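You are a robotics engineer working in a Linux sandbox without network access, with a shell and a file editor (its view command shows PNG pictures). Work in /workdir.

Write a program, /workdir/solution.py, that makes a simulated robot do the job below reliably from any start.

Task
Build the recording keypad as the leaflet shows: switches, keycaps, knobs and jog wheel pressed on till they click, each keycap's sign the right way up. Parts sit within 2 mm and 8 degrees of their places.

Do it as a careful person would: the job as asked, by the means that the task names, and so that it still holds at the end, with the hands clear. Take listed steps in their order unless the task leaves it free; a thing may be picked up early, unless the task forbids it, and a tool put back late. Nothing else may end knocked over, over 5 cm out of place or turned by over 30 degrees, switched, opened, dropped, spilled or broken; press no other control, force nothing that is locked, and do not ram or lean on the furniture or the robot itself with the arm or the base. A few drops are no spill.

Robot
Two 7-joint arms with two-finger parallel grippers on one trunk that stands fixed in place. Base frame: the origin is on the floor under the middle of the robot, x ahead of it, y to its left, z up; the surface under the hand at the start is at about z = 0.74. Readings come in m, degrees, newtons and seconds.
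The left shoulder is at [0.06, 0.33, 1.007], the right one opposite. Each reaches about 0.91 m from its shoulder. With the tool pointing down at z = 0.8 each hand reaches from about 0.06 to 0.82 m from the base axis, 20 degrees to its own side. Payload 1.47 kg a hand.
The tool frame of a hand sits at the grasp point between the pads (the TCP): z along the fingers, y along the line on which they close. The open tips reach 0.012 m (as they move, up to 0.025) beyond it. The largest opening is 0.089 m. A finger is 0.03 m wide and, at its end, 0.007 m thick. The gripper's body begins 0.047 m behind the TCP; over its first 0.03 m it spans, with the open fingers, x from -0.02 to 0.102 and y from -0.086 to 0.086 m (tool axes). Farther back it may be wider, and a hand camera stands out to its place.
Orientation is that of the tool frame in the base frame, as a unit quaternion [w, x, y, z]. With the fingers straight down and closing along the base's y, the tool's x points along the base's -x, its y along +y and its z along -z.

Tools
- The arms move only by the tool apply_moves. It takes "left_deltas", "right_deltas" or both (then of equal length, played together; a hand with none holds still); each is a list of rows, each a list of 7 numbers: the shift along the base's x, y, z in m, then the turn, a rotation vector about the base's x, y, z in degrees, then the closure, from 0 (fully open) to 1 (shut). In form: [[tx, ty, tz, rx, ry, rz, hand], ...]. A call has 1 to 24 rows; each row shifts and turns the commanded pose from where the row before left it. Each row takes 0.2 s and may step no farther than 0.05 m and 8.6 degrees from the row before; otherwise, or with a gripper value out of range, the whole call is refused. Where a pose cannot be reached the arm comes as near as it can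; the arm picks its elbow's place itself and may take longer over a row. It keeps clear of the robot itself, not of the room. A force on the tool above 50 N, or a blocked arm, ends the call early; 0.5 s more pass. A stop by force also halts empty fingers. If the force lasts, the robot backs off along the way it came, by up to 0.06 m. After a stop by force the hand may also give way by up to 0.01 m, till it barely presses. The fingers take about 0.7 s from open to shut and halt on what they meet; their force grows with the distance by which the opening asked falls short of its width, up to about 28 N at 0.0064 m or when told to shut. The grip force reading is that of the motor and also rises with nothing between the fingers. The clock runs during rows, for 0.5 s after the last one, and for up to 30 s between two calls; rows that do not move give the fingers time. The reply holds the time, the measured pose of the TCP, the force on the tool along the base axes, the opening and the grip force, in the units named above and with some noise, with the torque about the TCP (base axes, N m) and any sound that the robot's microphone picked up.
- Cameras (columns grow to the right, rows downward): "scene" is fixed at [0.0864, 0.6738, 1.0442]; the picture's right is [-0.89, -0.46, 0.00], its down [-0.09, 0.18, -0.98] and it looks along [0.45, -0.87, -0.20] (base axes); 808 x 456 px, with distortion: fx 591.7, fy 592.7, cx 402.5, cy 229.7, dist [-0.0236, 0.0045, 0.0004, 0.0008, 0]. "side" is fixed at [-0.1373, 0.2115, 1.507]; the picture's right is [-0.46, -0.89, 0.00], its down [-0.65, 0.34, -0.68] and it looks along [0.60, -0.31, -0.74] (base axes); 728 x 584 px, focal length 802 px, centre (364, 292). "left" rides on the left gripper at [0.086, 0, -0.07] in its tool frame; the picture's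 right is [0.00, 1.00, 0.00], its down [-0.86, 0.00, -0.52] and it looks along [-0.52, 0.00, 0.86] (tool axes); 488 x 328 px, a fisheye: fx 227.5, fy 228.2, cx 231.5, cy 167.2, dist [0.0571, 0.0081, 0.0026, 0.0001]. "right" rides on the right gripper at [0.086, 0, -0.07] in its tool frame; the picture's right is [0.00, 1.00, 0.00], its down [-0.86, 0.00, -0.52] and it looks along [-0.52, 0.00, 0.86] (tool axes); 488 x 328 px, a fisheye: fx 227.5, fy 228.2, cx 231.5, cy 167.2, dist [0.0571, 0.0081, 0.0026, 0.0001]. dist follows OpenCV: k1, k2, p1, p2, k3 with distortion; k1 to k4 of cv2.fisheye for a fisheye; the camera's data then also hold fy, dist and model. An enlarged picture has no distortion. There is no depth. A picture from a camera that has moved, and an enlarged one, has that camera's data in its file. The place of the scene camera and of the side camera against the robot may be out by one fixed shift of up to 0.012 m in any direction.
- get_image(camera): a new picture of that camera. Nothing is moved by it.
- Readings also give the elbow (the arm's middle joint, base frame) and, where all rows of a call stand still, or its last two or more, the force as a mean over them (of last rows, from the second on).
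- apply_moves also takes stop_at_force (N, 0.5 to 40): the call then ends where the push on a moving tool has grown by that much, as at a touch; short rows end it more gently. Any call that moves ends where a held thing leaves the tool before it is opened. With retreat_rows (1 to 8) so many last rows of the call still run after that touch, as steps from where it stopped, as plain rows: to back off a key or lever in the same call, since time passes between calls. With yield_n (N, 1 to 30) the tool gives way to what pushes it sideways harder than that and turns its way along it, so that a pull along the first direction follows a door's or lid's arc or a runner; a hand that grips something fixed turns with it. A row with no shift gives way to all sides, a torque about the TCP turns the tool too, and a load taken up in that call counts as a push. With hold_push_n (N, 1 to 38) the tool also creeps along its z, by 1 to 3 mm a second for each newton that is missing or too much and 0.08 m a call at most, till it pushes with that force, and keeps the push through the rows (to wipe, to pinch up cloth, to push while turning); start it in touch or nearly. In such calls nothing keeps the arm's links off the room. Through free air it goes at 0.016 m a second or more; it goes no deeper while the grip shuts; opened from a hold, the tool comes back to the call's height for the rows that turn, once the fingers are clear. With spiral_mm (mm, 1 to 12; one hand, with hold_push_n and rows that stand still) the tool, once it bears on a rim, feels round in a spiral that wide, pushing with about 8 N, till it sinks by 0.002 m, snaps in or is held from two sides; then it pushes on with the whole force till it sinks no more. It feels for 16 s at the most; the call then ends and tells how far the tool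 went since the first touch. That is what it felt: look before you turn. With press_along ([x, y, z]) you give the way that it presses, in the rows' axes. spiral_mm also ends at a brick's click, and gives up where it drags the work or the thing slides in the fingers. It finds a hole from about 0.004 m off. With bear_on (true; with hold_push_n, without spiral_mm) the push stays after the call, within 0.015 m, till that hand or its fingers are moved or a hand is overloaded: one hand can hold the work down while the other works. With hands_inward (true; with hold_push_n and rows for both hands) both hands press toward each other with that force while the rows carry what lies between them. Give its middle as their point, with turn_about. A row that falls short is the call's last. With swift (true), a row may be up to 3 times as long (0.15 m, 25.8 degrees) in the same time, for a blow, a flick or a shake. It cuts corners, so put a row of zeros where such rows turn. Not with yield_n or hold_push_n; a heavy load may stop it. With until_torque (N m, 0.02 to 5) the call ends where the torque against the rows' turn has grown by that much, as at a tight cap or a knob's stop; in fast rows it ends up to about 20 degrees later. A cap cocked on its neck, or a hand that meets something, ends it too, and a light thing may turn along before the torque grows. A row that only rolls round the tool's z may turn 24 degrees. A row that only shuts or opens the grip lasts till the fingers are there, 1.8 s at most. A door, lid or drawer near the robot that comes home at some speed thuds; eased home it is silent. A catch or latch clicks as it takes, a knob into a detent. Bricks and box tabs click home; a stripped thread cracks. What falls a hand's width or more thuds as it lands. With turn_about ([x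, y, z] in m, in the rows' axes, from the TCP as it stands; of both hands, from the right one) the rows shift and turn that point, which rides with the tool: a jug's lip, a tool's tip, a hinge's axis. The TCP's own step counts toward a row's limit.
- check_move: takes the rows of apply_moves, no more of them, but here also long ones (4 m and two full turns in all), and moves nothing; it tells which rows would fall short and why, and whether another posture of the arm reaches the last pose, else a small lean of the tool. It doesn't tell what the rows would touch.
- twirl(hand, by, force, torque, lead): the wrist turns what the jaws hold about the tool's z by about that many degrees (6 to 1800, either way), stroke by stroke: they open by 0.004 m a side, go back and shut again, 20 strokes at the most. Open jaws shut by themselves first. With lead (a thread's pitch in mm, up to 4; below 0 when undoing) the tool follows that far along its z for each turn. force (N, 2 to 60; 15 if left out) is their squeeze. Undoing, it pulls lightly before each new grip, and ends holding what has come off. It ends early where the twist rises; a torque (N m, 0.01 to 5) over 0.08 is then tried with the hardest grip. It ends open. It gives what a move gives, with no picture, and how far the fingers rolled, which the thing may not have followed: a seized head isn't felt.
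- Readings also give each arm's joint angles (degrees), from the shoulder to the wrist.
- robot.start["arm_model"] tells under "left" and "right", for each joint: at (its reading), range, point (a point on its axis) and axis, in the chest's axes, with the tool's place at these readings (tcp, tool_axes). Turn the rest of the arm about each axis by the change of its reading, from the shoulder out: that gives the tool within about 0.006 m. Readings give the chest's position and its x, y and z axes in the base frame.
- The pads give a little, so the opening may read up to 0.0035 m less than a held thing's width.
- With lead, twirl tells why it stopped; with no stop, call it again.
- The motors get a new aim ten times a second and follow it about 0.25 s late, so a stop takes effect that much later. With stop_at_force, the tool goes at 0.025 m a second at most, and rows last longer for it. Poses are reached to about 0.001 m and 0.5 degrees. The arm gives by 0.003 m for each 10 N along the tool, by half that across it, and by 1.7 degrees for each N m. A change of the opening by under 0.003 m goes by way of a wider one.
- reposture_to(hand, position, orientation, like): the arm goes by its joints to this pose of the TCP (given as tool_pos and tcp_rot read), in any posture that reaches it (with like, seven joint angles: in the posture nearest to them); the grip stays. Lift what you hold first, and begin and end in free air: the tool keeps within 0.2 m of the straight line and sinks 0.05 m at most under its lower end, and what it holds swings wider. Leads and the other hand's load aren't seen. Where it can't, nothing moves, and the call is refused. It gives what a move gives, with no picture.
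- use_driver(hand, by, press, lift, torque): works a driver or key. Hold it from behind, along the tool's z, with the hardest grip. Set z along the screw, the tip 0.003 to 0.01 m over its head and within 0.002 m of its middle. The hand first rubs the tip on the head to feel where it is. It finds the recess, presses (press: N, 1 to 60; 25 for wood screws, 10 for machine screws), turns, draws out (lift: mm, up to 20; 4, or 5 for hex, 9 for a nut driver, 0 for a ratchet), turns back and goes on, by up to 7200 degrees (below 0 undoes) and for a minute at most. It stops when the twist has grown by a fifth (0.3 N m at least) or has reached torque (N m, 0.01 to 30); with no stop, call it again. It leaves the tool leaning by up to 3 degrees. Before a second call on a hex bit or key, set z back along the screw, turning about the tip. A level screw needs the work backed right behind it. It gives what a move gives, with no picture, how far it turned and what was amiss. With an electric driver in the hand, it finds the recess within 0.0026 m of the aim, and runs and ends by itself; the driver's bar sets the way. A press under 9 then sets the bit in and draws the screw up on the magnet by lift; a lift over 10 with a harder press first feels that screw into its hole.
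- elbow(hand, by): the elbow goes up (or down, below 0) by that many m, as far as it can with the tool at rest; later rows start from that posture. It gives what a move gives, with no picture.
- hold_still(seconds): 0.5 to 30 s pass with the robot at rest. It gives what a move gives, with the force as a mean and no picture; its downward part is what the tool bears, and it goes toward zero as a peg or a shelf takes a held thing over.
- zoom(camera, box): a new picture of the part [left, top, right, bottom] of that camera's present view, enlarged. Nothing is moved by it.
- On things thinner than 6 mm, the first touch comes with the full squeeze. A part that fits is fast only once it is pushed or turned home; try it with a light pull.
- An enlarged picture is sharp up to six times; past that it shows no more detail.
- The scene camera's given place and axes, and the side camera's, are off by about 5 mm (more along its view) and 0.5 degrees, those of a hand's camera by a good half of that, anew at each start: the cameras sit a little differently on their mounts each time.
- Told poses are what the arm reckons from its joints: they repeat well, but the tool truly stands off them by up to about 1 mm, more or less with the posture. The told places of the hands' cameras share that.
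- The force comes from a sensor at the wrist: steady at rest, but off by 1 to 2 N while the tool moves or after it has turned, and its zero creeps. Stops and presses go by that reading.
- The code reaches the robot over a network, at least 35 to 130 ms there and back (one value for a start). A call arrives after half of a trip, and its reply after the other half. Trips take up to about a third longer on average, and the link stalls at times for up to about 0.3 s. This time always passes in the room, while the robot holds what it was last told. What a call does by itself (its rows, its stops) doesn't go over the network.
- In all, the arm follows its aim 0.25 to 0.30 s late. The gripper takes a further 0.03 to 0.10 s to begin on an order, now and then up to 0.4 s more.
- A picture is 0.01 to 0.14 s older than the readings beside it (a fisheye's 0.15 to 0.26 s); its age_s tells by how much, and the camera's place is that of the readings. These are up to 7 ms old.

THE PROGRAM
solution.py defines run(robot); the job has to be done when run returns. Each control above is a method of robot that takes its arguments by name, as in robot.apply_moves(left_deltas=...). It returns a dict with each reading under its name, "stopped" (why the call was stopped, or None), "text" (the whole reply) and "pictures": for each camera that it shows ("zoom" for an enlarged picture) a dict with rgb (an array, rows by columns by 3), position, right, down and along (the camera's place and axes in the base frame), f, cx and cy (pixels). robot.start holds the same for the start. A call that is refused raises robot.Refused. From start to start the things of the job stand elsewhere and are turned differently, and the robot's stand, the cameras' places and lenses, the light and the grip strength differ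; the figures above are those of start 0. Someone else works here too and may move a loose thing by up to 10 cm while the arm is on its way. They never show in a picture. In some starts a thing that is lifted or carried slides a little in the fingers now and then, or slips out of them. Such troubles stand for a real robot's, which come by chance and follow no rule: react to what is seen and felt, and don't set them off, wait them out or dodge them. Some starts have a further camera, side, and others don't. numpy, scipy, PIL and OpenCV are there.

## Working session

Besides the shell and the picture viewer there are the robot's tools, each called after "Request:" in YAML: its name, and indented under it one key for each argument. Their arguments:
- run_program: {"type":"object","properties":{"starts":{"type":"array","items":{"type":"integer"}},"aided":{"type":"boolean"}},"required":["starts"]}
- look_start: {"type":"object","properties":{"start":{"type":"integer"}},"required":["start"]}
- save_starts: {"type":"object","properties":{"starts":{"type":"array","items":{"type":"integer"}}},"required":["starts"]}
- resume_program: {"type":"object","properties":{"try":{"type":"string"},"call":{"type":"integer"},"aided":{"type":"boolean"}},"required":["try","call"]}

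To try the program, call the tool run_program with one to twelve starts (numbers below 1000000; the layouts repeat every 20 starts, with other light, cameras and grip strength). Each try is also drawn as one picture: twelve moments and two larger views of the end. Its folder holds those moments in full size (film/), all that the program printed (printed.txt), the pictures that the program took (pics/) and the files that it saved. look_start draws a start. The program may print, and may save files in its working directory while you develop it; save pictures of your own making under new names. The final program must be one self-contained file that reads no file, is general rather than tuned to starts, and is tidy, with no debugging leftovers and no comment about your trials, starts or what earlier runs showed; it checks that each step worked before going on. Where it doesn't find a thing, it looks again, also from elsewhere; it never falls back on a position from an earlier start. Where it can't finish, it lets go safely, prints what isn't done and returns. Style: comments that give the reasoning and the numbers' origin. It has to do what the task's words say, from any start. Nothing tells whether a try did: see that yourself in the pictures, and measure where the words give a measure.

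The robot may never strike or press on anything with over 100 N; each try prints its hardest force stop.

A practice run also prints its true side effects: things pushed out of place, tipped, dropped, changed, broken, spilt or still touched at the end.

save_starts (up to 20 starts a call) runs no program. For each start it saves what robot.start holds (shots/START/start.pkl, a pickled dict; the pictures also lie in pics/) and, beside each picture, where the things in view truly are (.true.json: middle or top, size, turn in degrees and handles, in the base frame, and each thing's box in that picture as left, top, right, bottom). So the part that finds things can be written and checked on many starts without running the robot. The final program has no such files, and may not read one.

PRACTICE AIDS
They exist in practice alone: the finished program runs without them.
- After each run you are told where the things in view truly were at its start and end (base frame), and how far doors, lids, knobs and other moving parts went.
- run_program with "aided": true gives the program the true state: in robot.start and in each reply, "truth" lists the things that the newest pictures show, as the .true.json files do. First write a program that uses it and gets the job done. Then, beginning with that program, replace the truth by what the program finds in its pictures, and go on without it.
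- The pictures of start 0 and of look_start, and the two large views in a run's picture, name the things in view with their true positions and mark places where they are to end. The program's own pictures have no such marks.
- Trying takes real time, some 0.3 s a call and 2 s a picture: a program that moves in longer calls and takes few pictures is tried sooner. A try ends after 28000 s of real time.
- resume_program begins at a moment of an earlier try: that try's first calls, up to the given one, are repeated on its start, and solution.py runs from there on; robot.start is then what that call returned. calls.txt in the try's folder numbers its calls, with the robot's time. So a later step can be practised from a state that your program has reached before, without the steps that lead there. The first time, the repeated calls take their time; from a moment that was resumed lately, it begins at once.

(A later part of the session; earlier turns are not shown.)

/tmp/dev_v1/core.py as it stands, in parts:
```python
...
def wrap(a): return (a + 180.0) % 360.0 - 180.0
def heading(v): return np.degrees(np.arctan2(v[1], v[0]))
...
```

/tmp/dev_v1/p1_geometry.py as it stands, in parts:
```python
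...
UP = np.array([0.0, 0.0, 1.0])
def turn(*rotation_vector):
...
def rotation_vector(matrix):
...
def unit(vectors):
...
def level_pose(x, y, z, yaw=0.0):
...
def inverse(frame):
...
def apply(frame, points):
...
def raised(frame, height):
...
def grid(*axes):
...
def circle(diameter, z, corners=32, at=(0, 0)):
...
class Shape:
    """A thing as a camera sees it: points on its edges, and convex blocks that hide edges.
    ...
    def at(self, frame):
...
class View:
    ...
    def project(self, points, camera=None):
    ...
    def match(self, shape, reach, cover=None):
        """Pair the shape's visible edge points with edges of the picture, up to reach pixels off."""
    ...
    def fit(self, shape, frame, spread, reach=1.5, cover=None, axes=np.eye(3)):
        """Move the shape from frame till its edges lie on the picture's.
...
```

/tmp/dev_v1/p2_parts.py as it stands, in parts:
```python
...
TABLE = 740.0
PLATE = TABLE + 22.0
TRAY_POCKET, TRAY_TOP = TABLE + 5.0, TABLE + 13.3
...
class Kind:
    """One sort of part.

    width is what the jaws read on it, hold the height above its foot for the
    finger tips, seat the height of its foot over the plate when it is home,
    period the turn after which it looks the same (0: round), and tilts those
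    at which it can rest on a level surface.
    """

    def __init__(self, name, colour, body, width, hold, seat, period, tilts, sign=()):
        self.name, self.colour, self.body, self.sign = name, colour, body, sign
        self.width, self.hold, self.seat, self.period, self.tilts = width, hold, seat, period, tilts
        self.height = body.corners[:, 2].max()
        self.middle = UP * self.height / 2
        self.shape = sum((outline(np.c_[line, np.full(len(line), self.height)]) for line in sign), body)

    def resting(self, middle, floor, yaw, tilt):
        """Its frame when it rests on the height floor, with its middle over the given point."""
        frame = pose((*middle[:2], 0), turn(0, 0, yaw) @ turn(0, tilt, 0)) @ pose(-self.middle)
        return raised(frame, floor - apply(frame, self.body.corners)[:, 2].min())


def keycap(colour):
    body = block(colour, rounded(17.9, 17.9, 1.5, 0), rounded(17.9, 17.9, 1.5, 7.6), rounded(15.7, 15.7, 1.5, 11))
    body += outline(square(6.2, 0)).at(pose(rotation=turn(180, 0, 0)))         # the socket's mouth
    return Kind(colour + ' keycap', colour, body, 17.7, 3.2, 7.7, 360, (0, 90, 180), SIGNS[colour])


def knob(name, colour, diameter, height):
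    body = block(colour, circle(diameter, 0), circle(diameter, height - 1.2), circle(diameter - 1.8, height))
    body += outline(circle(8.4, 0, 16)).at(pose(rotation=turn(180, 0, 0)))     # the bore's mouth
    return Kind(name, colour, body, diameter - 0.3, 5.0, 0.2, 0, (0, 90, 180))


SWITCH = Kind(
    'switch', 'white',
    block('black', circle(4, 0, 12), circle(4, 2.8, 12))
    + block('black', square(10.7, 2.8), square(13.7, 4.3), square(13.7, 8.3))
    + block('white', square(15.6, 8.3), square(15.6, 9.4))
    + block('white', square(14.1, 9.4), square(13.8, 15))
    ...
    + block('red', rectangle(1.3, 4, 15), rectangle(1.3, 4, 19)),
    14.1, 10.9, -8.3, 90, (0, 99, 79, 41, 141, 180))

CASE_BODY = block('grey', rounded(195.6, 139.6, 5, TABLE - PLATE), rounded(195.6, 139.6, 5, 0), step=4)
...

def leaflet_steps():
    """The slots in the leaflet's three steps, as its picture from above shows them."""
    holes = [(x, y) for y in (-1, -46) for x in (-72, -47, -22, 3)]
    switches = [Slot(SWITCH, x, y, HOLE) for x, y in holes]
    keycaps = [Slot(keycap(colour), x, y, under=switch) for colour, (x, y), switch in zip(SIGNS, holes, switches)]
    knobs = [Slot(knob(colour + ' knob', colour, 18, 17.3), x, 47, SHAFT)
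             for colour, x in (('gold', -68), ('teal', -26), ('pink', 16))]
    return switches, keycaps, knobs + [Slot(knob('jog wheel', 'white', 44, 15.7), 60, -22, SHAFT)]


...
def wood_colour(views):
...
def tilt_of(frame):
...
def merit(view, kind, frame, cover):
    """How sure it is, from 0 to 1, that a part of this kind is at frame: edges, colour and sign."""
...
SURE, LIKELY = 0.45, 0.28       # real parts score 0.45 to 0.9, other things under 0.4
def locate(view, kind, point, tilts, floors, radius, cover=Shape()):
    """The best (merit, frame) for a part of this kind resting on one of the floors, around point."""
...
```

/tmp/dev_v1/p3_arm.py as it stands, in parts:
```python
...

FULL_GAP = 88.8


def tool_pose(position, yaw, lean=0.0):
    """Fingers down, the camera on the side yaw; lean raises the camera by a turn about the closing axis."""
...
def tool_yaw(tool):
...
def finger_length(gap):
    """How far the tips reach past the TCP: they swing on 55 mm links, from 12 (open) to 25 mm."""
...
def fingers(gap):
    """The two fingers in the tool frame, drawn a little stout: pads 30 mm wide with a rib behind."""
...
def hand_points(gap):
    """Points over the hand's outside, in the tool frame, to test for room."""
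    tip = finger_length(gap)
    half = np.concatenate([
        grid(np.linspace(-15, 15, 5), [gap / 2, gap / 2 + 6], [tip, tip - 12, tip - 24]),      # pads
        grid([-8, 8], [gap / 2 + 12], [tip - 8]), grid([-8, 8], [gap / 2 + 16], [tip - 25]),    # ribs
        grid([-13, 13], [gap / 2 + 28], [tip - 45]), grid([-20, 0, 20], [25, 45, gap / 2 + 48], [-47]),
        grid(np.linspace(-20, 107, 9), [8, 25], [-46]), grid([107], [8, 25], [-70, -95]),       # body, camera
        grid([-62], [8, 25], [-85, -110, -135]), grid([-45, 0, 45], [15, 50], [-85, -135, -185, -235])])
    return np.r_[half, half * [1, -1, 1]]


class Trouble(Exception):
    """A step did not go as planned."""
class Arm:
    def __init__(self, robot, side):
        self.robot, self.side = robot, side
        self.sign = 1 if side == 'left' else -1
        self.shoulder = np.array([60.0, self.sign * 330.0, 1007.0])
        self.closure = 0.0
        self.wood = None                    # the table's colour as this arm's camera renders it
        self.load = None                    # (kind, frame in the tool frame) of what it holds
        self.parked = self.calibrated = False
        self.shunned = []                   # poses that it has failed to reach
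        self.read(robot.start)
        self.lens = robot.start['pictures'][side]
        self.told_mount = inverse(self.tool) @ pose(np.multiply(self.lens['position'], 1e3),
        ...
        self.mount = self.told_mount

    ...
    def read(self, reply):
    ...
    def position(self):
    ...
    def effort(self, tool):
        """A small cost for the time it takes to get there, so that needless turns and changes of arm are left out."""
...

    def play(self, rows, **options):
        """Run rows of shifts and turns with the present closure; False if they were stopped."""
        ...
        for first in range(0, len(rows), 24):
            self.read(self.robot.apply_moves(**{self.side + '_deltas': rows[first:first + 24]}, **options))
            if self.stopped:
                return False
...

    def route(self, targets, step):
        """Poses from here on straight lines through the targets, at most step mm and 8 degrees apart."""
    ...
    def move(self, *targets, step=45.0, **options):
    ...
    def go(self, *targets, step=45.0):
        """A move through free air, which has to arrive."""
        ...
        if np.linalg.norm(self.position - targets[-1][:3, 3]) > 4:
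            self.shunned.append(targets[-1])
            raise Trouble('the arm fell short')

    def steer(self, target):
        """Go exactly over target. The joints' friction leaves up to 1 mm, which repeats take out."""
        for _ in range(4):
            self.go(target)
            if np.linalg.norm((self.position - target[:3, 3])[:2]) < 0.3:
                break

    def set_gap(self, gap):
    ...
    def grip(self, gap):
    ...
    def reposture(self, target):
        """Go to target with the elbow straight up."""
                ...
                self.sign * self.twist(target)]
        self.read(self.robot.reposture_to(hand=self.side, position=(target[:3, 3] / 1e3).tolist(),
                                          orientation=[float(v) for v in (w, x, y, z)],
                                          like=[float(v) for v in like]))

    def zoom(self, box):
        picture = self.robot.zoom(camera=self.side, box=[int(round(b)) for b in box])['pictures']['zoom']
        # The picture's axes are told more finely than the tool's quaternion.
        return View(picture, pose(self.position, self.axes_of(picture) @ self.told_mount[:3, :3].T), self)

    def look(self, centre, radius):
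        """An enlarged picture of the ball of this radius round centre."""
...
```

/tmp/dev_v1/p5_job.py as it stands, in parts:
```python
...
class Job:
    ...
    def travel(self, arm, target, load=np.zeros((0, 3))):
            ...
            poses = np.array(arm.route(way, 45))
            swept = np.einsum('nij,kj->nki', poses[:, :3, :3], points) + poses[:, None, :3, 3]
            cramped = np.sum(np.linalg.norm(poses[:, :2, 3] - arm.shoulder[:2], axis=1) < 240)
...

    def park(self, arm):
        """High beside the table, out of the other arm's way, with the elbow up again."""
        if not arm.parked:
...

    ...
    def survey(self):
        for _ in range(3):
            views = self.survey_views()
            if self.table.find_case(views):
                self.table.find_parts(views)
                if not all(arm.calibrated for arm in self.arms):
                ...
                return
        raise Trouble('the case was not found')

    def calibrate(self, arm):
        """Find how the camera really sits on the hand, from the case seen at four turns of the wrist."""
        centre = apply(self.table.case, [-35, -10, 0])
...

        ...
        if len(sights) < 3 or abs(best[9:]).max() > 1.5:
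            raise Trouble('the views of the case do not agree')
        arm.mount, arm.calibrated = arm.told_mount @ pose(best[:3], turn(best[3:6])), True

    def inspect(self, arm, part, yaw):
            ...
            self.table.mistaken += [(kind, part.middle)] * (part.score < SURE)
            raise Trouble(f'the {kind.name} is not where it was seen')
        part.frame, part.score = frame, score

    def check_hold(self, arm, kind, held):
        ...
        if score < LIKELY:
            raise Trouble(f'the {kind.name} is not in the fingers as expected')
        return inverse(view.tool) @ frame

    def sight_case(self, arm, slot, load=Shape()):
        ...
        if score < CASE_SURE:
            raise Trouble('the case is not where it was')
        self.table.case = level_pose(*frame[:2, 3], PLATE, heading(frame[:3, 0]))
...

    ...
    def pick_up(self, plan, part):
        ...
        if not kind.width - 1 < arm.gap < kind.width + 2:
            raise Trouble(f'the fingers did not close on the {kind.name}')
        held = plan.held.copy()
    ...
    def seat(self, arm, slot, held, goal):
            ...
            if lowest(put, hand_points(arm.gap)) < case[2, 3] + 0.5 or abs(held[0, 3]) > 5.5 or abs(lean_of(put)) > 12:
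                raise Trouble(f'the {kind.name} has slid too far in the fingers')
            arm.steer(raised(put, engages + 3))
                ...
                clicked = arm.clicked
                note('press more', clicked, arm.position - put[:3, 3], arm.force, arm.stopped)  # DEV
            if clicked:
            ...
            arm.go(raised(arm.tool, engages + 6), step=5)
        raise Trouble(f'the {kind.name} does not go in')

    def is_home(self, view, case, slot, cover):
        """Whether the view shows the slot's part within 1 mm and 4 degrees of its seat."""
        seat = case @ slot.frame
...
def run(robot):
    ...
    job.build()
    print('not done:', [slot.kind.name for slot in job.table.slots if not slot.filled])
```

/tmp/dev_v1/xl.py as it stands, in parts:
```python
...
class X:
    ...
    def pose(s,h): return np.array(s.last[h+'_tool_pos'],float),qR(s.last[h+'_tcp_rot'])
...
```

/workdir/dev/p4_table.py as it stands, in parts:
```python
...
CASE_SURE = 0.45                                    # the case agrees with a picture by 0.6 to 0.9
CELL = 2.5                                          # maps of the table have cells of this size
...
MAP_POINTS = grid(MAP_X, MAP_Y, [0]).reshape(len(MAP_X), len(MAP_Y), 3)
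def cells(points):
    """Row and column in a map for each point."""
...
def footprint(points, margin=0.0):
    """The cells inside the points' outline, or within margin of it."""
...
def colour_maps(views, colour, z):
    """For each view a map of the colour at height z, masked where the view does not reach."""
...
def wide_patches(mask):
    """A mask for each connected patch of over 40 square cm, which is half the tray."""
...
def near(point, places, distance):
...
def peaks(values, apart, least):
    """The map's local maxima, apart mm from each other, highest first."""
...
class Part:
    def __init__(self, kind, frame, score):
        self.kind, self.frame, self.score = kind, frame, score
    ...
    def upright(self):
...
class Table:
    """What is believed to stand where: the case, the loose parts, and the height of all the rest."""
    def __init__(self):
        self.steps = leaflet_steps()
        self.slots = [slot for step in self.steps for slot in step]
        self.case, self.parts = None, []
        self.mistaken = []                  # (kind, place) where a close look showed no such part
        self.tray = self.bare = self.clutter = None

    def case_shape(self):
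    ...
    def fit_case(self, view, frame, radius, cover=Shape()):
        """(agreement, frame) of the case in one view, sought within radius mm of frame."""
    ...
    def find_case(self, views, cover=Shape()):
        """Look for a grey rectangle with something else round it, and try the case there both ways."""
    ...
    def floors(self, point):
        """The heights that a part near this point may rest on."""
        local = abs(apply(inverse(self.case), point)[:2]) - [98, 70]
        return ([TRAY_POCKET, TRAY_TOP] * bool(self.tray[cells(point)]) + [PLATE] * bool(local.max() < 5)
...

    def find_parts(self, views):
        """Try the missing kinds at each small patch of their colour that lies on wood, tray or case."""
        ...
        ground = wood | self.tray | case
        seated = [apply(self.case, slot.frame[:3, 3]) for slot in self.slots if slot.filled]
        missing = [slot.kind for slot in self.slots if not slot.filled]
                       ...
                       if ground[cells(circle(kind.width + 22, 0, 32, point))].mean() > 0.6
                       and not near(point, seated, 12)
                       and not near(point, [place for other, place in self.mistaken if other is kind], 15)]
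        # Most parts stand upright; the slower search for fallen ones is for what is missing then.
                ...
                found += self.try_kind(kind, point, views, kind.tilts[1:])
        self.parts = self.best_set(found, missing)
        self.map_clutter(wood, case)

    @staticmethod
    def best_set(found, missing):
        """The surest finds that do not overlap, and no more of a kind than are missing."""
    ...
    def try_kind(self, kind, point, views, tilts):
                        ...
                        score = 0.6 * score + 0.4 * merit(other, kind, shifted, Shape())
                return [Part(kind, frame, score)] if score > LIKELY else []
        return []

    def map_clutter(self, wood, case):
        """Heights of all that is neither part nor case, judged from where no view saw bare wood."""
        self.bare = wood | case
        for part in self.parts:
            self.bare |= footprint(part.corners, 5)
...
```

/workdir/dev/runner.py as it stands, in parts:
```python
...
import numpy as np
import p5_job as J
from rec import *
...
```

```bash
cd /workdir/dev; git init -q . 2>/dev/null; cat > p5_plan.py <<'E'
from p3_arm import *  # DEV
from p4_table import *  # DEV

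# ---------------------------------------------------------------------------
# Choosing how to move a part
# ---------------------------------------------------------------------------

SLACK = 7                       # the jaws open this much wider than the part that they go for
LEAN_LOW, LEAN_HIGH = -34, 62   # beyond these the camera or the wrist would touch the table
EASY = 5                        # a plan that costs more is weighed against moving the part first


def spins(step):
    return [level_pose(0, 0, 0, yaw) for yaw in range(0, 360, step)]


def lean_of(tool):
    return np.degrees(np.arctan2(tool[2, 0], -tool[2, 2]))


def lowest(frame, points):
    return apply(frame, points)[:, 2].min()


class Plan:
    """An arm takes the part at the tool pose pick and brings it to the frame goal.

    held is the part's frame in the tool frame; seating tells if goal is its slot.
    """

    def __init__(self, cost, arm=None, pick=None, held=None, goal=None, seating=False):
        self.cost, self.arm, self.pick = cost, arm, pick
        self.held, self.goal, self.seating = held, goal, seating

    def __lt__(self, other):
        return self.cost < other.cost


class Planner:
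    """Weighs the ways to bring one part to its slot, or a move nearer to it."""

    def __init__(self, table, arms, part, slot=None):
        self.table, self.arms, self.kind, self.slot = table, arms, part.kind, slot
        self.hand = hand_points(self.kind.width + SLACK)
        self.around = self.with_margins(table.heights(without=part))
        self.beside_case = self.with_margins(table.heights(without=part, case=False))
        self.spots = self.free_spots(part)
        self.known_strains, self.known_holds = {}, {}

    @staticmethod
    def with_margins(heights):
        """The map as it is, and with everything on it 2.5 and 5 mm wider all round."""
        return np.array([ndimage.maximum_filter(heights, size) for size in (1, 3, 5)])

    def free_spots(self, part):
        """Where the part is, and the middles of the widest bare patches that both arms reach."""
        room = ndimage.distance_transform_edt(self.table.bare & (self.around[0] < TABLE + 1)) * CELL
        x, y = MAP_POINTS[..., 0], MAP_POINTS[..., 1]
        from_far_shoulder = np.hypot(x - SHOULDER[0], abs(y) + SHOULDER[1])
        spots = [part.middle] * bool(part.corners[:, 2].min() < TABLE + 2)
        for limit in 680, 800:
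            handy = (300 < x) & (x < 600) & (from_far_shoulder < limit)
            spots += list(peaks(room * handy, 25, 0.5 * self.kind.width + 22)[:5])
        return spots

    def strain(self, arm, tool, heights):
        """What speaks against a pose: the end of the reach, the wrist's stops, things in the way."""
        key = arm.side, tool.round(1).tobytes(), heights is self.around
        if key not in self.known_strains:
            reach, twist = np.linalg.norm((tool[:3, 3] - arm.shoulder)[:2]), abs(arm.twist(tool))
            # With the tool down the arm works from 235 to 720 mm from its shoulder, and the last
            # joint to 175 degrees. A leaning tool passes a singularity unless it leans sideways.
            excess = [(reach - 680) / 12, (270 - reach) / 12, (twist - 130) / 8]
            if abs(lean_of(tool)) > 15:
                excess += [(reach - 620) / 20, (380 - reach) / 20, (twist - 100) / 5, (55 - twist) / 8]
            points = apply(tool, self.hand)
            rows, columns = cells(points)
            hits = np.sum(heights[:, rows, columns] > np.maximum(points[:, 2], TABLE + 1), axis=1)
            self.known_strains[key] = (np.sum(np.clip(excess, 0, None) ** 2) + 25 * arm.failures_at(tool)
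                                       + ((hits > 0) + 0.1 * hits) @ [25, 5, 1])
        return self.known_strains[key]

    def cheapest(self, frame, holds, goals, seating=False, then=None):
        """The best Plan over the arms, holds and goals; then(goal) is the cost still to come."""
        best = Plan(np.inf)
        to_come = [then(goal) if then else 0 for goal in goals]
        for arm, held in itertools.product(self.arms, holds):
            tool = inverse(held)
            pick = frame @ tool
            start = self.strain(arm, pick, self.around) + arm.effort(pick) + abs(held[0, 3]) / 20
            for goal, later in zip(goals, to_come):
                put = goal @ tool
                # Keys stand 25 mm apart in their rows, so the fingers only fit between the rows.
                cramped = seating and self.kind.period and abs(put[:3, 1] @ self.table.case[:3, 1]) < 0.9
                if start + later < best.cost and not cramped:
                    cost = (start + later + self.strain(arm, put, self.beside_case if seating else self.around)
                            + abs(arm.twist(put) - arm.twist(pick)) / 200
                            + np.linalg.norm((put - pick)[:2, 3]) / 1000)
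                    best = min(best, Plan(cost, arm, pick, held, goal, seating))
        return best

    def top_holds(self, frame, offsets=(0,)):
        """The ways to hold the part from straight above, at so many mm from the pads' middle."""
        kind, middle = self.kind, apply(frame, self.kind.middle)
        floor = lowest(frame, kind.body.corners)
        tips = floor + kind.hold if tilt_of(frame) < 20 else max(floor + 2, middle[2] - 5)
        tcp = (*middle[:2], tips + finger_length(kind.width))
        # A part on its side is taken by the two faces that stand upright.
        step = 180 if 20 < tilt_of(frame) < 160 else 90 if kind.period else 30
        return [pose((offset, 0, 0)) @ inverse(tool_pose(tcp, heading(frame[:3, 1]) + 90 + yaw)) @ frame
                for yaw in range(0, 360, step) for offset in offsets]

    def leaning_hold(self, tilt, swing, yaw, lean):
        """The deepest hold at this lean that keeps the pads' corners off the floor at both ends."""
        kind, key = self.kind, (tilt, yaw)
        if key not in self.known_holds:
            ends = [kind.resting((0, 0), 0, 0, angle) for angle in (tilt, tilt - swing)]
            rotation = tool_pose((0, 0, 0), yaw, lean)[:3, :3].T @ ends[0][:3, :3]
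            corners = grid([-15, 15], [0], [finger_length(kind.width)])
            fall = 0 if kind is SWITCH else 2       # only a switch topples if it is let fall a little
            for depth, aside in grid(np.arange(-4, 12, 0.5), sorted(np.arange(-10, 10.1, 0.5), key=abs)):
                held = pose((aside, 0, corners[0, 2] + depth), rotation) @ pose(-kind.middle)
                before, after = (lowest(end @ inverse(held), corners) for end in ends)
                if min(before, after + fall) > 0.7:
                    break
            self.known_holds[key] = held
        return self.known_holds[key]

    def righting(self, frame, spots):
        """Turn a fallen part toward upright: take it leaning one way, put it down leaning the other."""
        tilt = round(tilt_of(frame))
        next_rest = min(rest for rest in self.kind.tilts if rest > tilt - 102 and rest != 41)
        swing = min(tilt - next_rest, LEAN_HIGH - LEAN_LOW)
        low = max(LEAN_LOW, -swing / 2)
        holds = [self.leaning_hold(tilt, swing, 0, low), self.leaning_hold(tilt, swing, 180, low + swing)]
        goals = [self.kind.resting(spot, TABLE, yaw, tilt - swing)
                 for spot in spots for yaw in range(0, 360, 20)]
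        # Upside down, it can be turned over toward any side.
        return min(self.cheapest(frame @ spin, holds, goals) for spin in spins(90 if tilt > 160 else 360))

    def direct(self, frame, spots):
        if tilt_of(frame) > 20:
            return self.righting(frame, spots)
        # The pads are 30 mm wide, so they keep 3 mm farther from a keycap that is already on.
        x, y = self.slot.frame[:2, 3]
        aside = sum(3 * np.sign(other.frame[0, 3] - x) for other in self.table.slots
                    if other.filled and other.kind.sign and near(other.frame[:3, 3], [(x, y, 0)], 30))
        holds = [held @ pose((aside, 0, 0)) for held in self.top_holds(frame)]
        goals = [self.table.case @ self.slot.frame @ spin for spin in spins(self.kind.period or 30)]
        return self.cheapest(frame, holds, goals, seating=True)

    def best(self, frame):
        """Straight on if that is easy; else it may be better to put the part elsewhere first."""
        plan = self.direct(frame, self.spots)
        if plan.cost < EASY:
            return plan
        round_part = not self.kind.period and tilt_of(frame) < 20
        x, y, _ = apply(frame, self.kind.middle)
        centred = pose((-x, -y, TABLE - lowest(frame, self.kind.body.corners))) @ frame
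        goals = [level_pose(*spot[:2], 0, yaw) @ centred for spot in self.spots
                 for yaw in range(0, 360, 90 if round_part else 45)]
        # Held off the pads' middle, a part can be taken from beside a tray or a wall.
        offsets = (0, -6, 6, -11, 11)
        return min(plan, self.cheapest(frame, self.top_holds(frame, offsets), goals, then=lambda goal: (
            3 + self.direct(goal, [apply(goal, self.kind.middle)]).cost)))
E
cat > p6_job.py <<'E'
from p5_plan import *  # DEV
def note(*a): pass  # DEV

# ---------------------------------------------------------------------------
# The job
# ---------------------------------------------------------------------------

TRAVEL = TABLE + 57     # hand and load go this high, which clears the finished keypad's 41 mm


class Job:
    def __init__(self, robot):
        self.table = Table()
        self.arms = [Arm(robot, 'right'), Arm(robot, 'left')]
        self.surveys = 0
        self.in_doubt = True            # whether the table has to be looked over before the next move

    # -- Getting about ------------------------------------------------------

    def travel(self, arm, target):
        """Bring hand and load over target, by the lowest, straightest way that clears the clutter."""
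        for other in self.arms:
            if other is not arm:
                self.park(other)
        arm.parked = False
        points = arm.outside()
        heights = TABLE + ndimage.maximum_filter(self.table.clutter, 5)
        ways = []
        for extra, via_x in itertools.product((0, 40, 100, 200), (None, 420, 330)):
            start, end, last = (raised(tool, max(0, TRAVEL + height - lowest(tool, points)))
                                for tool, height in ((arm.tool, extra), (target, extra), (target, 0)))
            via = [pose((via_x, *(start + end)[1:3, 3] / 2), start[:3, :3])] if via_x else []
            way = [start] * bool(start[2, 3] > arm.position[2] + 2) + via + [end] * bool(extra) + [last]
            poses = np.array(arm.route(way, 12))
            swept = np.einsum('nij,kj->nki', poses[:, :3, :3], points) + poses[:, None, :3, 3]
            hits = np.sum(heights[cells(swept)] > np.maximum(swept[..., 2], TABLE + 45))
            cramped = np.sum(np.linalg.norm(poses[:, :2, 3] - arm.shoulder[:2], axis=1) < 240)
            ways.append((2 * hits + 10 * cramped + len(poses) + extra / 10, way))
        arm.go(*min(ways, key=lambda way: way[0])[1], step=30 if arm.load else 45)

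    def park(self, arm):
        """High beside the table, out of the other arm's way, with the elbow up again."""
        if not arm.parked:
            arm.move(raised(arm.tool, max(0, 1050 - arm.position[2])))
            arm.reposture(tool_pose((300, arm.sign * 520, 1070), -arm.sign * 70))
            arm.parked = True

    # -- Looking ------------------------------------------------------------

    def survey_views(self):
        """Pictures of the whole table. Each survey stands a little elsewhere, to see past things."""
        x, aside = ((500, 0), (440, 60), (560, -50))[self.surveys % 3]
        self.surveys += 1
        views = []
        for arm in self.arms:
            for other in self.arms:
                self.park(other)
            arm.parked = False
            own = []
            for y in 466, 276, 86:
                # The camera looks outward; the two boxes cover all that the fingers leave free.
                arm.move(tool_pose((x, arm.sign * (y + aside), 1050), -arm.sign * 90))
                own += [arm.zoom(box) for box in ((85, 10, 240, 175), (223, 10, 378, 175))]
            arm.wood = wood_colour(own)
            views += own
        return views

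    def survey(self):
        views = self.survey_views()
        if not self.table.find_case(views):
            raise Trouble('the case was not found')
        self.table.map_ground(views)
        for arm in self.arms[::-1]:
            if not arm.calibrated:
                self.table.map_clutter()
                self.calibrate(arm)
                self.table.find_case(views)
                self.table.map_ground(views)
        self.table.find_parts(views)
        self.table.map_clutter()
        self.in_doubt = False
        note('survey', self.table.case[:3, 3], round(heading(self.table.case[:3, 0]), 1), ' '.join(f"{p.kind.name[:6]}:{p.score:.2f}@{p.middle[0]:.0f},{p.middle[1]:.0f}" + ('' if p.upright else f'/T{tilt_of(p.frame):.0f}') for p in self.table.parts))  # DEV

    def calibrate(self, arm):
        """Find how the camera really sits on the hand, from the case seen at four turns of the wrist."""
        centre = apply(self.table.case, [-35, -10, 0])
        outward = (centre - arm.shoulder) * [1, 1, 0]
        over = centre - outward + unit(outward) * np.clip(np.linalg.norm(outward), 300, 660)
        shape, sights = self.table.case_shape(), []
        for twist, height in (-135, 100), (-45, 150), (45, 100), (135, 130):
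            self.travel(arm, tool_pose(over + height * UP, heading(outward) + arm.sign * twist))
            view = arm.look(centre, 70)
            score, frame = self.table.fit_case(view, self.table.case, 20)
            if score > CASE_SURE:
                points, *edges = view.match(shape.at(frame), 2)
                sights.append((view, apply(inverse(frame), points), *edges))

        def misses(guess):
            mount = arm.told_mount @ pose(guess[:3], turn(guess[3:6]))
            case = level_pose(guess[6], guess[7], 0) @ self.table.case @ level_pose(0, 0, 0, guess[8])
            # Priors: the mount is good to 5 mm and 0.4 degrees, each told pose to 0.25 mm and 0.05.
            slips = guess[9:].reshape(-1, 6)
            result = [guess[:3] / 5, guess[3:6] / 0.4, (slips / np.repeat([0.25, 0.05], 3)).ravel()]
            for (view, points, found, across, weight), slip in zip(sights, slips):
                camera = view.tool @ pose(slip[:3], turn(slip[3:])) @ mount
                result.append(((view.project(apply(case, points), camera) - found) * across).sum(1) * weight)
            return np.concatenate(result)

        if len(sights) < 3:
            raise Trouble('the case was not found from close by')
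        best = least_squares(misses, np.zeros(9 + 6 * len(sights)), loss='soft_l1').x
        note('mount', arm.side, len(sights), best[:9], abs(best[9:]).max().round(2))  # DEV
        if abs(best[9:]).max() > 1.5:
            raise Trouble('the views of the case do not agree')
        arm.mount, arm.calibrated = arm.told_mount @ pose(best[:3], turn(best[3:6])), True

    def inspect(self, arm, part, yaw):
        """Look at a loose part from close above, if need be from two sides, and put its frame right."""
        kind, tool = part.kind, tool_pose((*part.middle[:2], TRAVEL + 33), yaw)
        arm.set_gap(kind.width + SLACK)
        for swivel in 0, -90 * np.sign(arm.twist(tool)):
            self.travel(arm, tool_pose(tool[:3, 3], yaw + swivel))
            view = arm.look(part.middle, 0.6 * kind.width + 20)
            score, frame = locate(view, kind, part.middle, kind.tilts, self.table.floors(part.middle), 14,
                                  fingers(arm.gap).at(view.tool))
            note('inspect', kind.name, round(float(score), 2), None if frame is None else (apply(frame, kind.middle).round(1), round(heading(frame[:3, 0])), round(tilt_of(frame))))  # DEV
            # What the surveys keep coming back to, for want of anything better, is taken on less.
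            if score > (SURE if self.table.doubts(kind, part.middle) < 2 else LIKELY):
                part.frame, part.score = frame, score
                return
        self.table.parts.remove(part)
        self.table.doubted.append((kind, part.middle))
        raise Trouble(f'the {kind.name} is not where it was seen')

    def check_hold(self, arm):
        """See how the load sits in the hand, and tell if it was made out.

        The pads fix all but a slide and a turn in their own plane.
        """
        kind, held = arm.load.kind, arm.load.frame
        view = arm.look(apply(arm.tool @ held, kind.middle), 0.6 * kind.width + 9)
        cover = fingers(arm.gap).at(view.tool)
        shape = (kind.shape if tilt_of(view.tool @ held) < 45 else kind.body).at(pose(-kind.middle))
        middle = held @ pose(kind.middle)
        tries = [(0, 0, (1.5, 0.2, 0.7, 0.3, 1.5, 0.4))]
        tries += [(slide, pitch, (2, 0.2, 2, 2, 6, 0.4)) for slide in (0, 3, 6) for pitch in (0, -12, 12, -25, 25)]
        best = 0.0, None
        for slide, pitch, spread in tries:
            frame = view.tool @ pose(middle[:3, 3] + slide * UP, turn(0, pitch, 0) @ middle[:3, :3])
            frame = view.fit(shape, frame, np.array(spread), 2.0, cover, view.tool[:3, :3]) @ pose(-kind.middle)
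            # A change of the hold has to fit clearly better than the hold as it was.
            score = merit(view, kind, frame, cover) - 0.05 * (best[1] is not None)
            if best[1] is None or score > best[0]:
                best = score, inverse(view.tool) @ frame
            if best[0] > 0.58:
                break
        change = best[1] @ pose(kind.middle)  # DEV
        note('hold', round(float(best[0]), 2), (change[:3, 3] - middle[:3, 3]).round(1), rotation_vector(change[:3, :3] @ middle[:3, :3].T).round(1), 'gap', round(arm.gap, 1))  # DEV
        if best[0] > LIKELY:
            arm.load.frame = best[1]
        return best[0] > LIKELY

    def sight_case(self, arm, slot):
        """The case's frame as this arm sees it from where it is, the view, and what blocks it."""
        view = arm.look(apply(self.table.case, slot.frame[:3, 3]), 65)
        load = arm.load.kind.body.at(arm.load.frame) if arm.load else Shape()
        cover = (fingers(arm.gap) + load).at(view.tool)
        for radius in 0, 10:
            score, frame = self.table.fit_case(view, self.table.case, radius, cover)
            note('case', round(score, 2), frame[:3, 3].round(1), round(heading(frame[:3, 0]), 1))  # DEV
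            if score > CASE_SURE:
                self.table.case = level_pose(*frame[:2, 3], PLATE, heading(frame[:3, 0]))
                return raised(self.table.case, frame[2, 3] - PLATE), view, cover
        raise Trouble('the case is not where it was')

    def is_home(self, view, case, slot, cover):
        """Whether the view shows the slot's part within 1 mm and 4 degrees of its seat."""
        seat = case @ slot.frame
        cover = sum((other.kind.body.at(case @ other.frame) for other in self.table.slots
                     if other.filled and other is not slot and other.under is not slot), cover + CASE_BODY.at(case))
        frame = view.fit(slot.kind.shape, seat, np.array([1, 1, 0.3, 0, 0, 3 if slot.kind.period else 0]), 1.0, cover)
        score, off = merit(view, slot.kind, frame, cover), inverse(seat) @ frame
        note('home', slot.kind.name, round(float(score), 2), off[:3, 3].round(1), round(heading(off[:3, 0]), 1))  # DEV
        return score > LIKELY and np.linalg.norm(off[:3, 3]) < 1 and abs(heading(off[:3, 0])) < 4

    # -- Handling -----------------------------------------------------------

    def pick_up(self, plan, part):
        arm, kind = plan.arm, part.kind
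        self.travel(arm, plan.pick)
        arm.descend(plan.pick)
        arm.grip(0)
        note('grip', round(arm.gap, 1), (arm.position - plan.pick[:3, 3]).round(1), arm.joints.round().astype(int))  # DEV
        self.table.parts.remove(part)
        # A switch reads 15.6 mm where the pads have its flange.
        if not kind.width - 1 < arm.gap < kind.width + 2:
            raise Trouble(f'the fingers did not close on the {kind.name}')
        # The pads centre the part between them; along them it stays where it stood.
        held = plan.held.copy()
        held[[0, 2], 3] = (inverse(arm.tool) @ plan.pick @ plan.held)[[0, 2], 3]
        arm.load = Part(kind, held)

    def let_go(self, arm):
        """Take the push off, open a little, and rise clear."""
        if arm.force[2] > 2:
            arm.move(raised(arm.tool, arm.force[2] / 2.5))      # the arm gives by 1 mm for 2.5 N
        arm.grip(min(arm.gap + SLACK, FULL_GAP))
        arm.load = None
        arm.move(raised(arm.tool, max(0, TRAVEL - lowest(arm.tool, arm.outside()))))

    def set_down(self, arm, goal):
        """Put the load on the table at goal."""
        kind = arm.load.kind
        self.travel(arm, goal @ inverse(arm.load.frame))
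        self.check_hold(arm)
        put, middle = goal @ inverse(arm.load.frame), arm.load.middle
        lean = np.clip(lean_of(put), LEAN_LOW - 2, LEAN_HIGH + 2)
        put = tool_pose(apply(put, middle), tool_yaw(put), lean) @ pose(-middle)
        put = raised(put, TABLE - lowest(put, arm.outside()))
        arm.descend(raised(put, 4))
        arm.move(raised(put, -2), step=1, stop_at_force=1.5)
        note('down', (arm.position - put[:3, 3]).round(1), round(lean), arm.force, bool(arm.stopped))  # DEV
        self.table.parts.append(Part(kind, put @ arm.load.frame))
        self.let_go(arm)

    def seat(self, arm, slot, goal):
        """Press the load into its slot till it clicks."""
        kind = slot.kind
        on_case = inverse(self.table.case) @ goal
        for attempt in range(4):
            self.travel(arm, self.table.case @ on_case @ inverse(arm.load.frame))
            if not self.check_hold(arm):
                raise Trouble(f'the {kind.name} is not in the fingers as expected')
            case, _, _ = self.sight_case(arm, slot)
            put = case @ on_case @ inverse(arm.load.frame)
            if (lowest(put, hand_points(arm.gap)) < case[2, 3] + 0.5 or abs(arm.load.middle[0]) > 5.5
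                    or tilt_of(put) < 172):
                raise Trouble(f'the {kind.name} has slid too far in the fingers')
            over = raised(put, kind.stroke + 3)
            arm.descend(over)
            arm.steer(over)
            off = arm.position - over[:3, 3]  # DEV
            # It clicks at about 3 N, and from 17 N on it slides in the fingers.
            if attempt < 2:
                arm.move(raised(put, -2.5), step=2.5, stop_at_force=9)
            else:
                arm.play([np.zeros(6)], hold_push_n=12, spiral_mm=3)
            note('press', arm.clicked, off[:2].round(1), (arm.position - put[:3, 3]).round(1), arm.force, bool(arm.stopped))  # DEV
            if not arm.clicked and arm.position[2] < put[2, 3] + 2:
                arm.move(raised(arm.tool, -5), step=1, stop_at_force=12)
                note('press more', arm.clicked, (arm.position - put[:3, 3]).round(1), arm.force, bool(arm.stopped))  # DEV
            if arm.clicked:
                slot.filled = True
                self.let_go(arm)
                return
            arm.go(raised(arm.tool, kind.stroke + 6), step=5)
        raise Trouble(f'the {kind.name} does not go in')

    def advance(self, slot, parts):
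        """Bring the handiest of the parts into the slot, or one move nearer to it."""
        def plan_for(part):
            return Planner(self.table, self.arms, part, slot).best(part.frame)

        def awkwardness(part):
            return Planner(self.table, self.arms, part, slot).direct(part.frame, [part.middle]).cost

        part = min([part for part in parts if part.upright] or parts, key=awkwardness)
        plan = plan_for(part)
        for _ in range(2):      # the arm that takes the part has to have seen it itself
            arm = plan.arm
            self.inspect(arm, part, tool_yaw(plan.pick))
            plan = plan_for(part)
            if plan.arm is arm:
                break
        note('plan', plan.arm.side, round(plan.cost, 1), 'seat' if plan.seating else 'move', plan.pick[:3, 3].round(), 'tw', round(plan.arm.twist(plan.pick)), 'lean', round(lean_of(plan.pick)), plan.goal[:3, 3].round(), round(plan.arm.twist(plan.goal @ inverse(plan.held))), apply(plan.held, part.kind.middle).round(1))  # DEV
        self.pick_up(plan, part)
        if plan.seating:
            self.seat(plan.arm, slot, plan.goal)
            case, view, cover = self.sight_case(plan.arm, slot)
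            self.is_home(view, case, slot, cover)
        else:
            self.set_down(plan.arm, plan.goal)

    def recover(self):
        """Leave the hands empty and clear, setting down what they still hold."""
        for arm in self.arms:
            for _ in range(3):
                if arm.load and arm.gap > arm.load.kind.width - 2:
                    kind, frame = arm.load.kind, arm.tool @ arm.load.frame
                    tilt = 0 if tilt_of(frame) < 50 else min(kind.tilts, key=lambda t: abs(t - tilt_of(frame)))
                    planner = Planner(self.table, [arm], Part(kind, frame))
                    goals = [kind.resting(spot, TABLE, yaw, tilt)
                             for spot in planner.spots for yaw in range(0, 360, 30)]
                    try:
                        self.set_down(arm, planner.cheapest(frame, [arm.load.frame], goals).goal)
                    except Trouble as trouble:
                        note('TROUBLE in recover', trouble)  # DEV
                        continue
            if not arm.parked:
                self.let_go(arm)

    def fill(self, slot):
        """Work on one slot till it is filled, or till three surveys in a row show nothing for it."""
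        vain_surveys = 0
        for _ in range(16):
            parts = [part for part in self.table.parts if part.kind is slot.kind]
            try:
                if parts and not self.in_doubt:
                    vain_surveys = 0
                    self.advance(slot, parts)
                elif vain_surveys < 3:
                    vain_surveys += 1
                    self.survey()
            except Trouble as trouble:
                note('TROUBLE', trouble)  # DEV
                self.in_doubt = True
                self.recover()
            if slot.filled:
                return

    def build(self):
        for slot in self.table.slots:
            if slot.under is None or slot.under.filled:
                self.fill(slot)
        for arm in self.arms:
            self.park(arm)


def run(robot):
    job = Job(robot)
    job.build()
    print('not done:', [slot.kind.name for slot in job.table.slots if not slot.filled])
E
rm p5_job.py; sed -i 's/import p5_job as J/import p6_job as J/' runner.py
python3 - <<'E'
p='/workdir/dev/p3_arm.py'; s=open(p).read()
s=s.replace("FULL_GAP = 88.8\n","FULL_GAP = 88.8\nSHOULDER = np.array([60.0, 330.0, 1007.0])      # the left one\n")
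s=s.replace("self.shoulder = np.array([60.0, self.sign * 330.0, 1007.0])","self.shoulder = SHOULDER * [1, self.sign, 1]")
s=s.replace("self.load = None                    # (kind, frame in the tool frame) of what it holds","self.load = None                    # the Part that it holds, placed in the tool frame")
s=s.replace("self.shunned = []                   # poses that it has failed to reach","self.failures = []                  # poses that it did not reach, and how far round each counts")
s=s.replace("grid(np.linspace(-15, 15, 5), [gap / 2, gap / 2 + 6], [tip, tip - 12, tip - 24]),      # pads","grid(np.linspace(-15, 15, 7), [gap / 2, gap / 2 + 6], [tip, tip - 20]),                 # pads")
s=s.replace('''    def play(self, rows''','''    def outside(self):
        """Points over the hand and its load, in the tool frame."""
        return np.r_[hand_points(self.gap), self.load.corners[::3] if self.load else np.zeros((0, 3))]

    def failures_at(self, tool):
        return sum(np.linalg.norm(tool[:3, 3] - other[:3, 3]) < radius
                   and abs(wrap(tool_yaw(tool) - tool_yaw(other))) < radius + 10
                   for other, radius in self.failures)

    def command(self, control, **arguments):
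        try:
            return control(**arguments)
        except self.robot.Refused as refusal:
            raise Trouble(str(refusal)) from refusal

    def play(self, rows''')
s=s.replace("self.read(self.robot.apply_moves(**{self.side + '_deltas': rows[first:first + 24]}, **options))","self.read(self.command(self.robot.apply_moves, **{self.side + '_deltas': rows[first:first + 24]},\n                                   **options))")
s=s.replace('''            self.shunned.append(targets[-1])
            raise Trouble('the arm fell short')
''','''            self.failures.append((pose((*targets[-1][:2, 3], 780), targets[-1][:3, :3]), 40))
            raise Trouble('the arm fell short')

    def descend(self, target):
        """Go down to target slowly enough to stop at a touch, which means that something is amiss."""
        if not self.move(target, step=5, stop_at_force=4) or self.position[2] > target[2, 3] + 1.6:
            self.failures.append((target, 5))
            raise Trouble('the hand met something on its way down')
''')
s=s.replace('''        for _ in range(4):
            self.go(target)
            if np.linalg.norm((self.position - target[:3, 3])[:2]) < 0.3:
                break
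''','''        for _ in range(3):
            if np.linalg.norm((self.position - target[:3, 3])[:2]) > 0.35:
                self.go(target)
''')
s=s.replace('''        self.read(self.robot.reposture_to(hand=self.side, position=(target[:3, 3] / 1e3).tolist(),
                                          orientation=[float(v) for v in (w, x, y, z)],
                                          like=[float(v) for v in like]))
''','''        try:
            self.read(self.robot.reposture_to(hand=self.side, position=(target[:3, 3] / 1e3).tolist(),
                                              orientation=[float(v) for v in (w, x, y, z)],
                                              like=[float(v) for v in like]))
        except self.robot.Refused:
            self.move(target)
''')
s=s.replace("picture = self.robot.zoom(camera=self.side, box=[int(round(b)) for b in box])['pictures']['zoom']","reply = self.command(self.robot.zoom, camera=self.side, box=[int(round(b)) for b in box])\n        picture = reply['pictures']['zoom']")
open(p,'w').write(s)

p='/workdir/dev/p2_parts.py'; s=open(p).read()
s=s.replace('''    finger tips, seat the height of its foot over the plate when it is home,
    period''','''    finger tips, seat the height of its foot over the plate when it is home,
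    stroke how far above that it meets the hole's rim, the stem or the shaft,
    period''')
s=s.replace("def __init__(self, name, colour, body, width, hold, seat, period, tilts, sign=()):","def __init__(self, name, colour, body, width, hold, seat, stroke, period, tilts, sign=()):")
s=s.replace("self.width, self.hold, self.seat, self.period, self.tilts = width, hold, seat, period, tilts","self.width, self.hold, self.seat, self.stroke = width, hold, seat, stroke\n        self.period, self.tilts = period, tilts")
s=s.replace("17.7, 3.2, 7.7, 360,","17.7, 3.2, 7.7, 3.0, 360,").replace("diameter - 0.3, 5.0, 0.2, 0,","diameter - 0.3, 5.0, 0.2, 11.9, 0,").replace("14.1, 10.9, -8.3, 90,","14.1, 10.9, -8.3, 8.3, 90,")
open(p,'w').write(s)

p='/workdir/dev/p4_table.py'; s=open(p).read()
s=s.replace("def __init__(self, kind, frame, score):","def __init__(self, kind, frame, score=1.0):")
s=s.replace('''        self.steps = leaflet_steps()
        self.slots = [slot for step in self.steps for slot in step]
''','''        self.slots = leaflet_slots()
''')
s=s.replace('''        self.mistaken = []                  # (kind, place) where a close look showed no such part
        self.tray = self.bare = self.clutter = None
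''','''        self.doubted = []                   # (kind, place) where a close look showed no such part
        self.wood = self.tray = self.bare = self.clutter = None         # maps
''')
a=s.index('    def find_parts'); b=s.index('        seated = ')
s=s[:a]+'''    def doubts(self, kind, point):
        return sum(other is kind and near(point, [place], 15) for other, place in self.doubted)

    def map_ground(self, views):
        """Where the bare table is, and where the blue tray."""
        wood = colour_maps(views, 'wood', TABLE).max(0).filled(0) > 0.5
        self.wood = np.any(wide_patches(ndimage.binary_opening(wood, iterations=2)), axis=0)
        self.tray = np.zeros_like(wood)
        for patch in wide_patches(colour_maps(views, 'blue', TRAY_TOP).mean(0).filled(0) > 0.4):
            self.tray |= footprint(MAP_POINTS[patch])

    def find_parts(self, views):
        """Try the missing kinds at each small patch of their colour that lies on wood, tray or case."""
        ground = self.wood | self.tray | footprint(CASE_BODY.at(self.case).corners, 5)
'''+s[b:]
s=s.replace('''                       and not near(point, seated, 12)
                       and not near(point, [place for other, place in self.mistaken if other is kind], 15)]''','''                       and not near(point, seated, 12)]''')
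s=s.replace('''        self.parts = self.best_set(found, missing)
        self.map_clutter(wood, case)
''','''        self.parts = self.best_set(found, missing)
''')
s=s.replace("return [Part(kind, frame, score)] if score > LIKELY else []","return [Part(kind, frame, score * 0.6 ** self.doubts(kind, point))] if score > LIKELY else []")
s=s.replace('''    def map_clutter(self, wood, case):''','''    def map_clutter(self):''')
s=s.replace('''        self.bare = wood | case
''','''        wood = self.wood
        self.bare = wood | footprint(CASE_BODY.at(self.case).corners, 5)
''')
open(p,'w').write(s)
p='/workdir/dev/p2_parts.py'; s=open(p).read()
s=s.replace('''def leaflet_steps():
    """The slots in the leaflet's three steps, as its picture from above shows them."""''','''def leaflet_slots():
    """The slots in the order of the leaflet's steps, filled as its picture from above shows."""''')
s=s.replace("return switches, keycaps, knobs + [Slot","return switches + keycaps + knobs + [Slot")
open(p,'w').write(s)
E
cat > /tmp/t5.py <<'E'
import sys,time; sys.path.insert(0,'/workdir/dev')
from dbg import *
from p6_job import *
d,arms,V=load('010_start2'); S=V[:12]
he={'left':([-0.63,1.22,10.32],[0.09,0.16,0.11]),'right':([-0.92,-1.79,2.91],[-0.06,0.13,0.03])}
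for s,a in arms.items(): a.wood=wood_colour([v for v in S if v.arm is a]); a.mount=a.told_mount@pose(he[s][0],turn(he[s][1])); a.parked=True
T=Table(); T.find_case(S); T.map_ground(S); T.find_parts(S); T.map_clutter()
def show(part):
    slot=[s for s in T.slots if s.kind is part.kind][0]; t=time.time()
    p=Planner(T,list(arms.values()),part,slot).best(part.frame)
    print(part.kind.name,part.middle.round(),p.arm.side,round(p.cost,1),p.seating,round(p.arm.twist(p.pick)),round(lean_of(p.pick)),p.goal[:3,3].round(),round(tilt_of(p.goal)),round(lean_of(p.goal@inverse(p.held))),apply(p.held,part.kind.middle).round(1),round(time.time()-t,1))
for part in T.parts: show(part)
for kind in (SWITCH,T.slots[8].kind,T.slots[16].kind,T.slots[19].kind):
    for tilt in kind.tilts[1:]:
        show(Part(kind,kind.resting((450,-200),TABLE,20,tilt)))
E
timeout 300 python3 /tmp/t5.py
```

```text
green keycap [ 616. -118.  746.] right 1.9 True -27 0 [417.  26. 770.] 0 0 [ 0.   0.  22.7] 0.0
purple keycap [586. -70. 746.] right 1.9 True 87 0 [395.  73. 770.] 0 0 [ 0.   0.  22.7] 0.0
red keycap [ 500. -140.  745.] left 1.8 True 65 0 [442.  25. 770.] 0 0 [ 0.   0.  22.7] 0.0
black keycap [ 503. -250.  745.] right 2.6 True -28 0 [392.  28. 770.] 0 0 [ 0.   0.  22.7] 0.0
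blue keycap [626. -52. 745.] right 2.2 True 36 0 [367.  29. 770.] 0 0 [ 0.   0.  22.7] 0.0
orange keycap [ 556. -147.  745.] right 2.3 True 40 0 [370.  74. 770.] 0 0 [ 0.   0.  22.7] 0.0
teal knob [688. 105. 749.] left 1.8 True -70 0 [418. 119. 762.] 0 0 [ 0.   0.  21.3] 0.0
white keycap [607.  22. 745.] right 1.7 True -51 0 [444.  70. 770.] 0 0 [ 0.   0.  22.7] 0.0
gold knob [586. 172. 749.] left 1.8 True -73 0 [376. 122. 762.] 0 0 [ 0.   0.  21.3] 0.0
yellow keycap [630.  90. 745.] left 5.3 True 144 0 [420.  71. 770.] 0 0 [ 0.   0.  22.7] 0.1
jog wheel [ 633. -196.  748.] right 1.8 True -103 0 [500.  46. 762.] 0 0 [ 0.   0.  20.6] 0.0
pink knob [658. 294. 749.] left 1.8 True -117 0 [460. 117. 762.] 0 0 [ 0.   0.  21.3] 0.0
switch [487. 246. 755.] left 1.8 True 10 0 [370.  74. 754.] 0 0 [ 0.   0.  26.4] 0.0
switch [537. 246. 755.] left 3.3 True 100 0 [370.  74. 754.] 0 0 [ 0.   0.  26.4] 0.0
switch [701. 232. 749.] left 2.1 True 74 0 [370.  74. 754.] 0 0 [ 0.   0.  26.4] 0.0
switch [538. 216. 750.] left 94.5 False -76 0 [390. 230. 740.] 0 0 [-11.    0.   26.4] 0.1
switch [572. 311. 749.] left 7.1 False 37 0 [390. 230. 740.] 0 0 [-11.    0.   26.4] 0.1
switch [596. 227. 749.] left 2.0 True -2 0 [370.  74. 754.] 0 0 [ 0.   0.  26.4] 0.0
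switch [477. 359. 749.] left 1.9 True 26 0 [370.  74. 754.] 0 0 [ 0.   0.  26.4] 0.0
switch [404. 320. 749.] left 1.8 True 23 0 [370.  74. 754.] 0 0 [ 0.   0.  26.4] 0.0
switch [ 450. -200.  748.] left 6.6 False -105 0 [ 453. -209.  749.] 99 0 [-11.   0.  20.] 0.2
switch [ 450. -200.  748.] right 6.5 False 2 0 [ 401. -101.  746.] 79 0 [11.  0. 20.] 0.2
switch [ 450. -200.  749.] left 5.7 False 73 -20 [405. -92. 740.] 0 20 [ 1.  0. 22.] 0.2
switch [ 450. -200.  749.] left 6.5 False 73 -31 [396. -96. 746.] 79 31 [-0.5  0.  25.5] 0.2
switch [ 450. -200.  750.] right 1.8 False -92 62 [ 452. -209.  747.] 84 -34 [-3.  0. 29.] 0.1
orange keycap [ 450. -200.  749.] right 6.4 False 2 0 [403. -97. 749.] 90 0 [ 6.  0. 20.] 0.2
orange keycap [ 450. -200.  746.] right 1.7 False 94 56 [ 447. -195.  749.] 90 -34 [-7.5  0.  28. ] 0.1
gold knob [ 450. -200.  749.] right 6.5 False 2 0 [ 401. -100.  749.] 90 0 [11.  0. 20.] 0.3
gold knob [ 450. -200.  749.] right 1.7 False 94 56 [ 446. -193.  749.] 90 -34 [-4.5  0.  26.5] 0.1
jog wheel [ 450. -200.  762.] right 6.9 False 2 0 [ 402. -100.  762.] 90 0 [ 6.   0.  18.4] 0.2
jog wheel [ 450. -200.  748.] right 1.7 False -90 56 [ 451. -208.  762.] 90 -34 [-9.5  0.  19.4] 0.1
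```

```bash
cd /workdir/dev; python3 - <<'E'
p='/workdir/dev/p5_plan.py'; s=open(p).read()
s=s.replace('''            start = self.strain(arm, pick, self.around) + arm.effort(pick) + abs(held[0, 3]) / 20
''','''            off_centre = abs(apply(held, self.kind.middle)[0])
            start = self.strain(arm, pick, self.around) + arm.effort(pick) + off_centre / 20
''')
open(p,'w').write(s)
p='/workdir/dev/p4_table.py'; s=open(p).read()
a=s.index('        local = abs(apply(inverse(self.case)'); b=s.index('    def doubts')
s=s[:a]+'''        off_case = (abs(apply(inverse(self.case), point)[:2]) - [98, 70]).max()
        on_tray = self.tray[cells(circle(12, 0, 8, point))]
        return ([TRAY_POCKET, TRAY_TOP] * bool(on_tray.any()) + [PLATE] * bool(off_case < 5)
                + [TABLE] * bool(off_case > -10 and not on_tray.all()))

'''+s[b:]
open(p,'w').write(s)
E
git add -A >/dev/null 2>&1; git -c user.email=a@b -c user.name=a commit -qm v2; timeout 100 python3 /tmp/t5.py | sed -n '13,23p'
```

```text
switch [487. 246. 755.] left 1.8 True 10 0 [370.  74. 754.] 0 0 [ 0.   0.  26.4] 0.0
switch [537. 246. 755.] left 3.2 True 100 0 [370.  74. 754.] 0 0 [ 0.   0.  26.4] 0.0
switch [701. 232. 749.] left 2.1 True 74 0 [370.  74. 754.] 0 0 [ 0.   0.  26.4] 0.0
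switch [537. 216. 754.] left 2.1 True 103 0 [370.  74. 754.] 0 0 [ 0.   0.  26.4] 0.0
switch [572. 311. 749.] left 7.1 False 37 0 [390. 230. 740.] 0 0 [-11.    0.   26.4] 0.1
switch [596. 227. 749.] left 2.0 True -2 0 [370.  74. 754.] 0 0 [ 0.   0.  26.4] 0.0
switch [477. 359. 749.] left 1.9 True 26 0 [370.  74. 754.] 0 0 [ 0.   0.  26.4] 0.0
switch [404. 320. 749.] left 1.8 True 23 0 [370.  74. 754.] 0 0 [ 0.   0.  26.4] 0.0
switch [ 450. -200.  748.] left 6.3 False 74 0 [396. -96. 749.] 99 0 [ 0.  0. 20.] 0.2
switch [ 450. -200.  748.] left 6.2 False -106 0 [396. -96. 746.] 79 0 [-0.  0. 20.] 0.2
switch [ 450. -200.  749.] left 5.7 False 73 -20 [405. -92. 740.] 0 20 [ 1.  0. 22.] 0.2
bash: git: command not found
```

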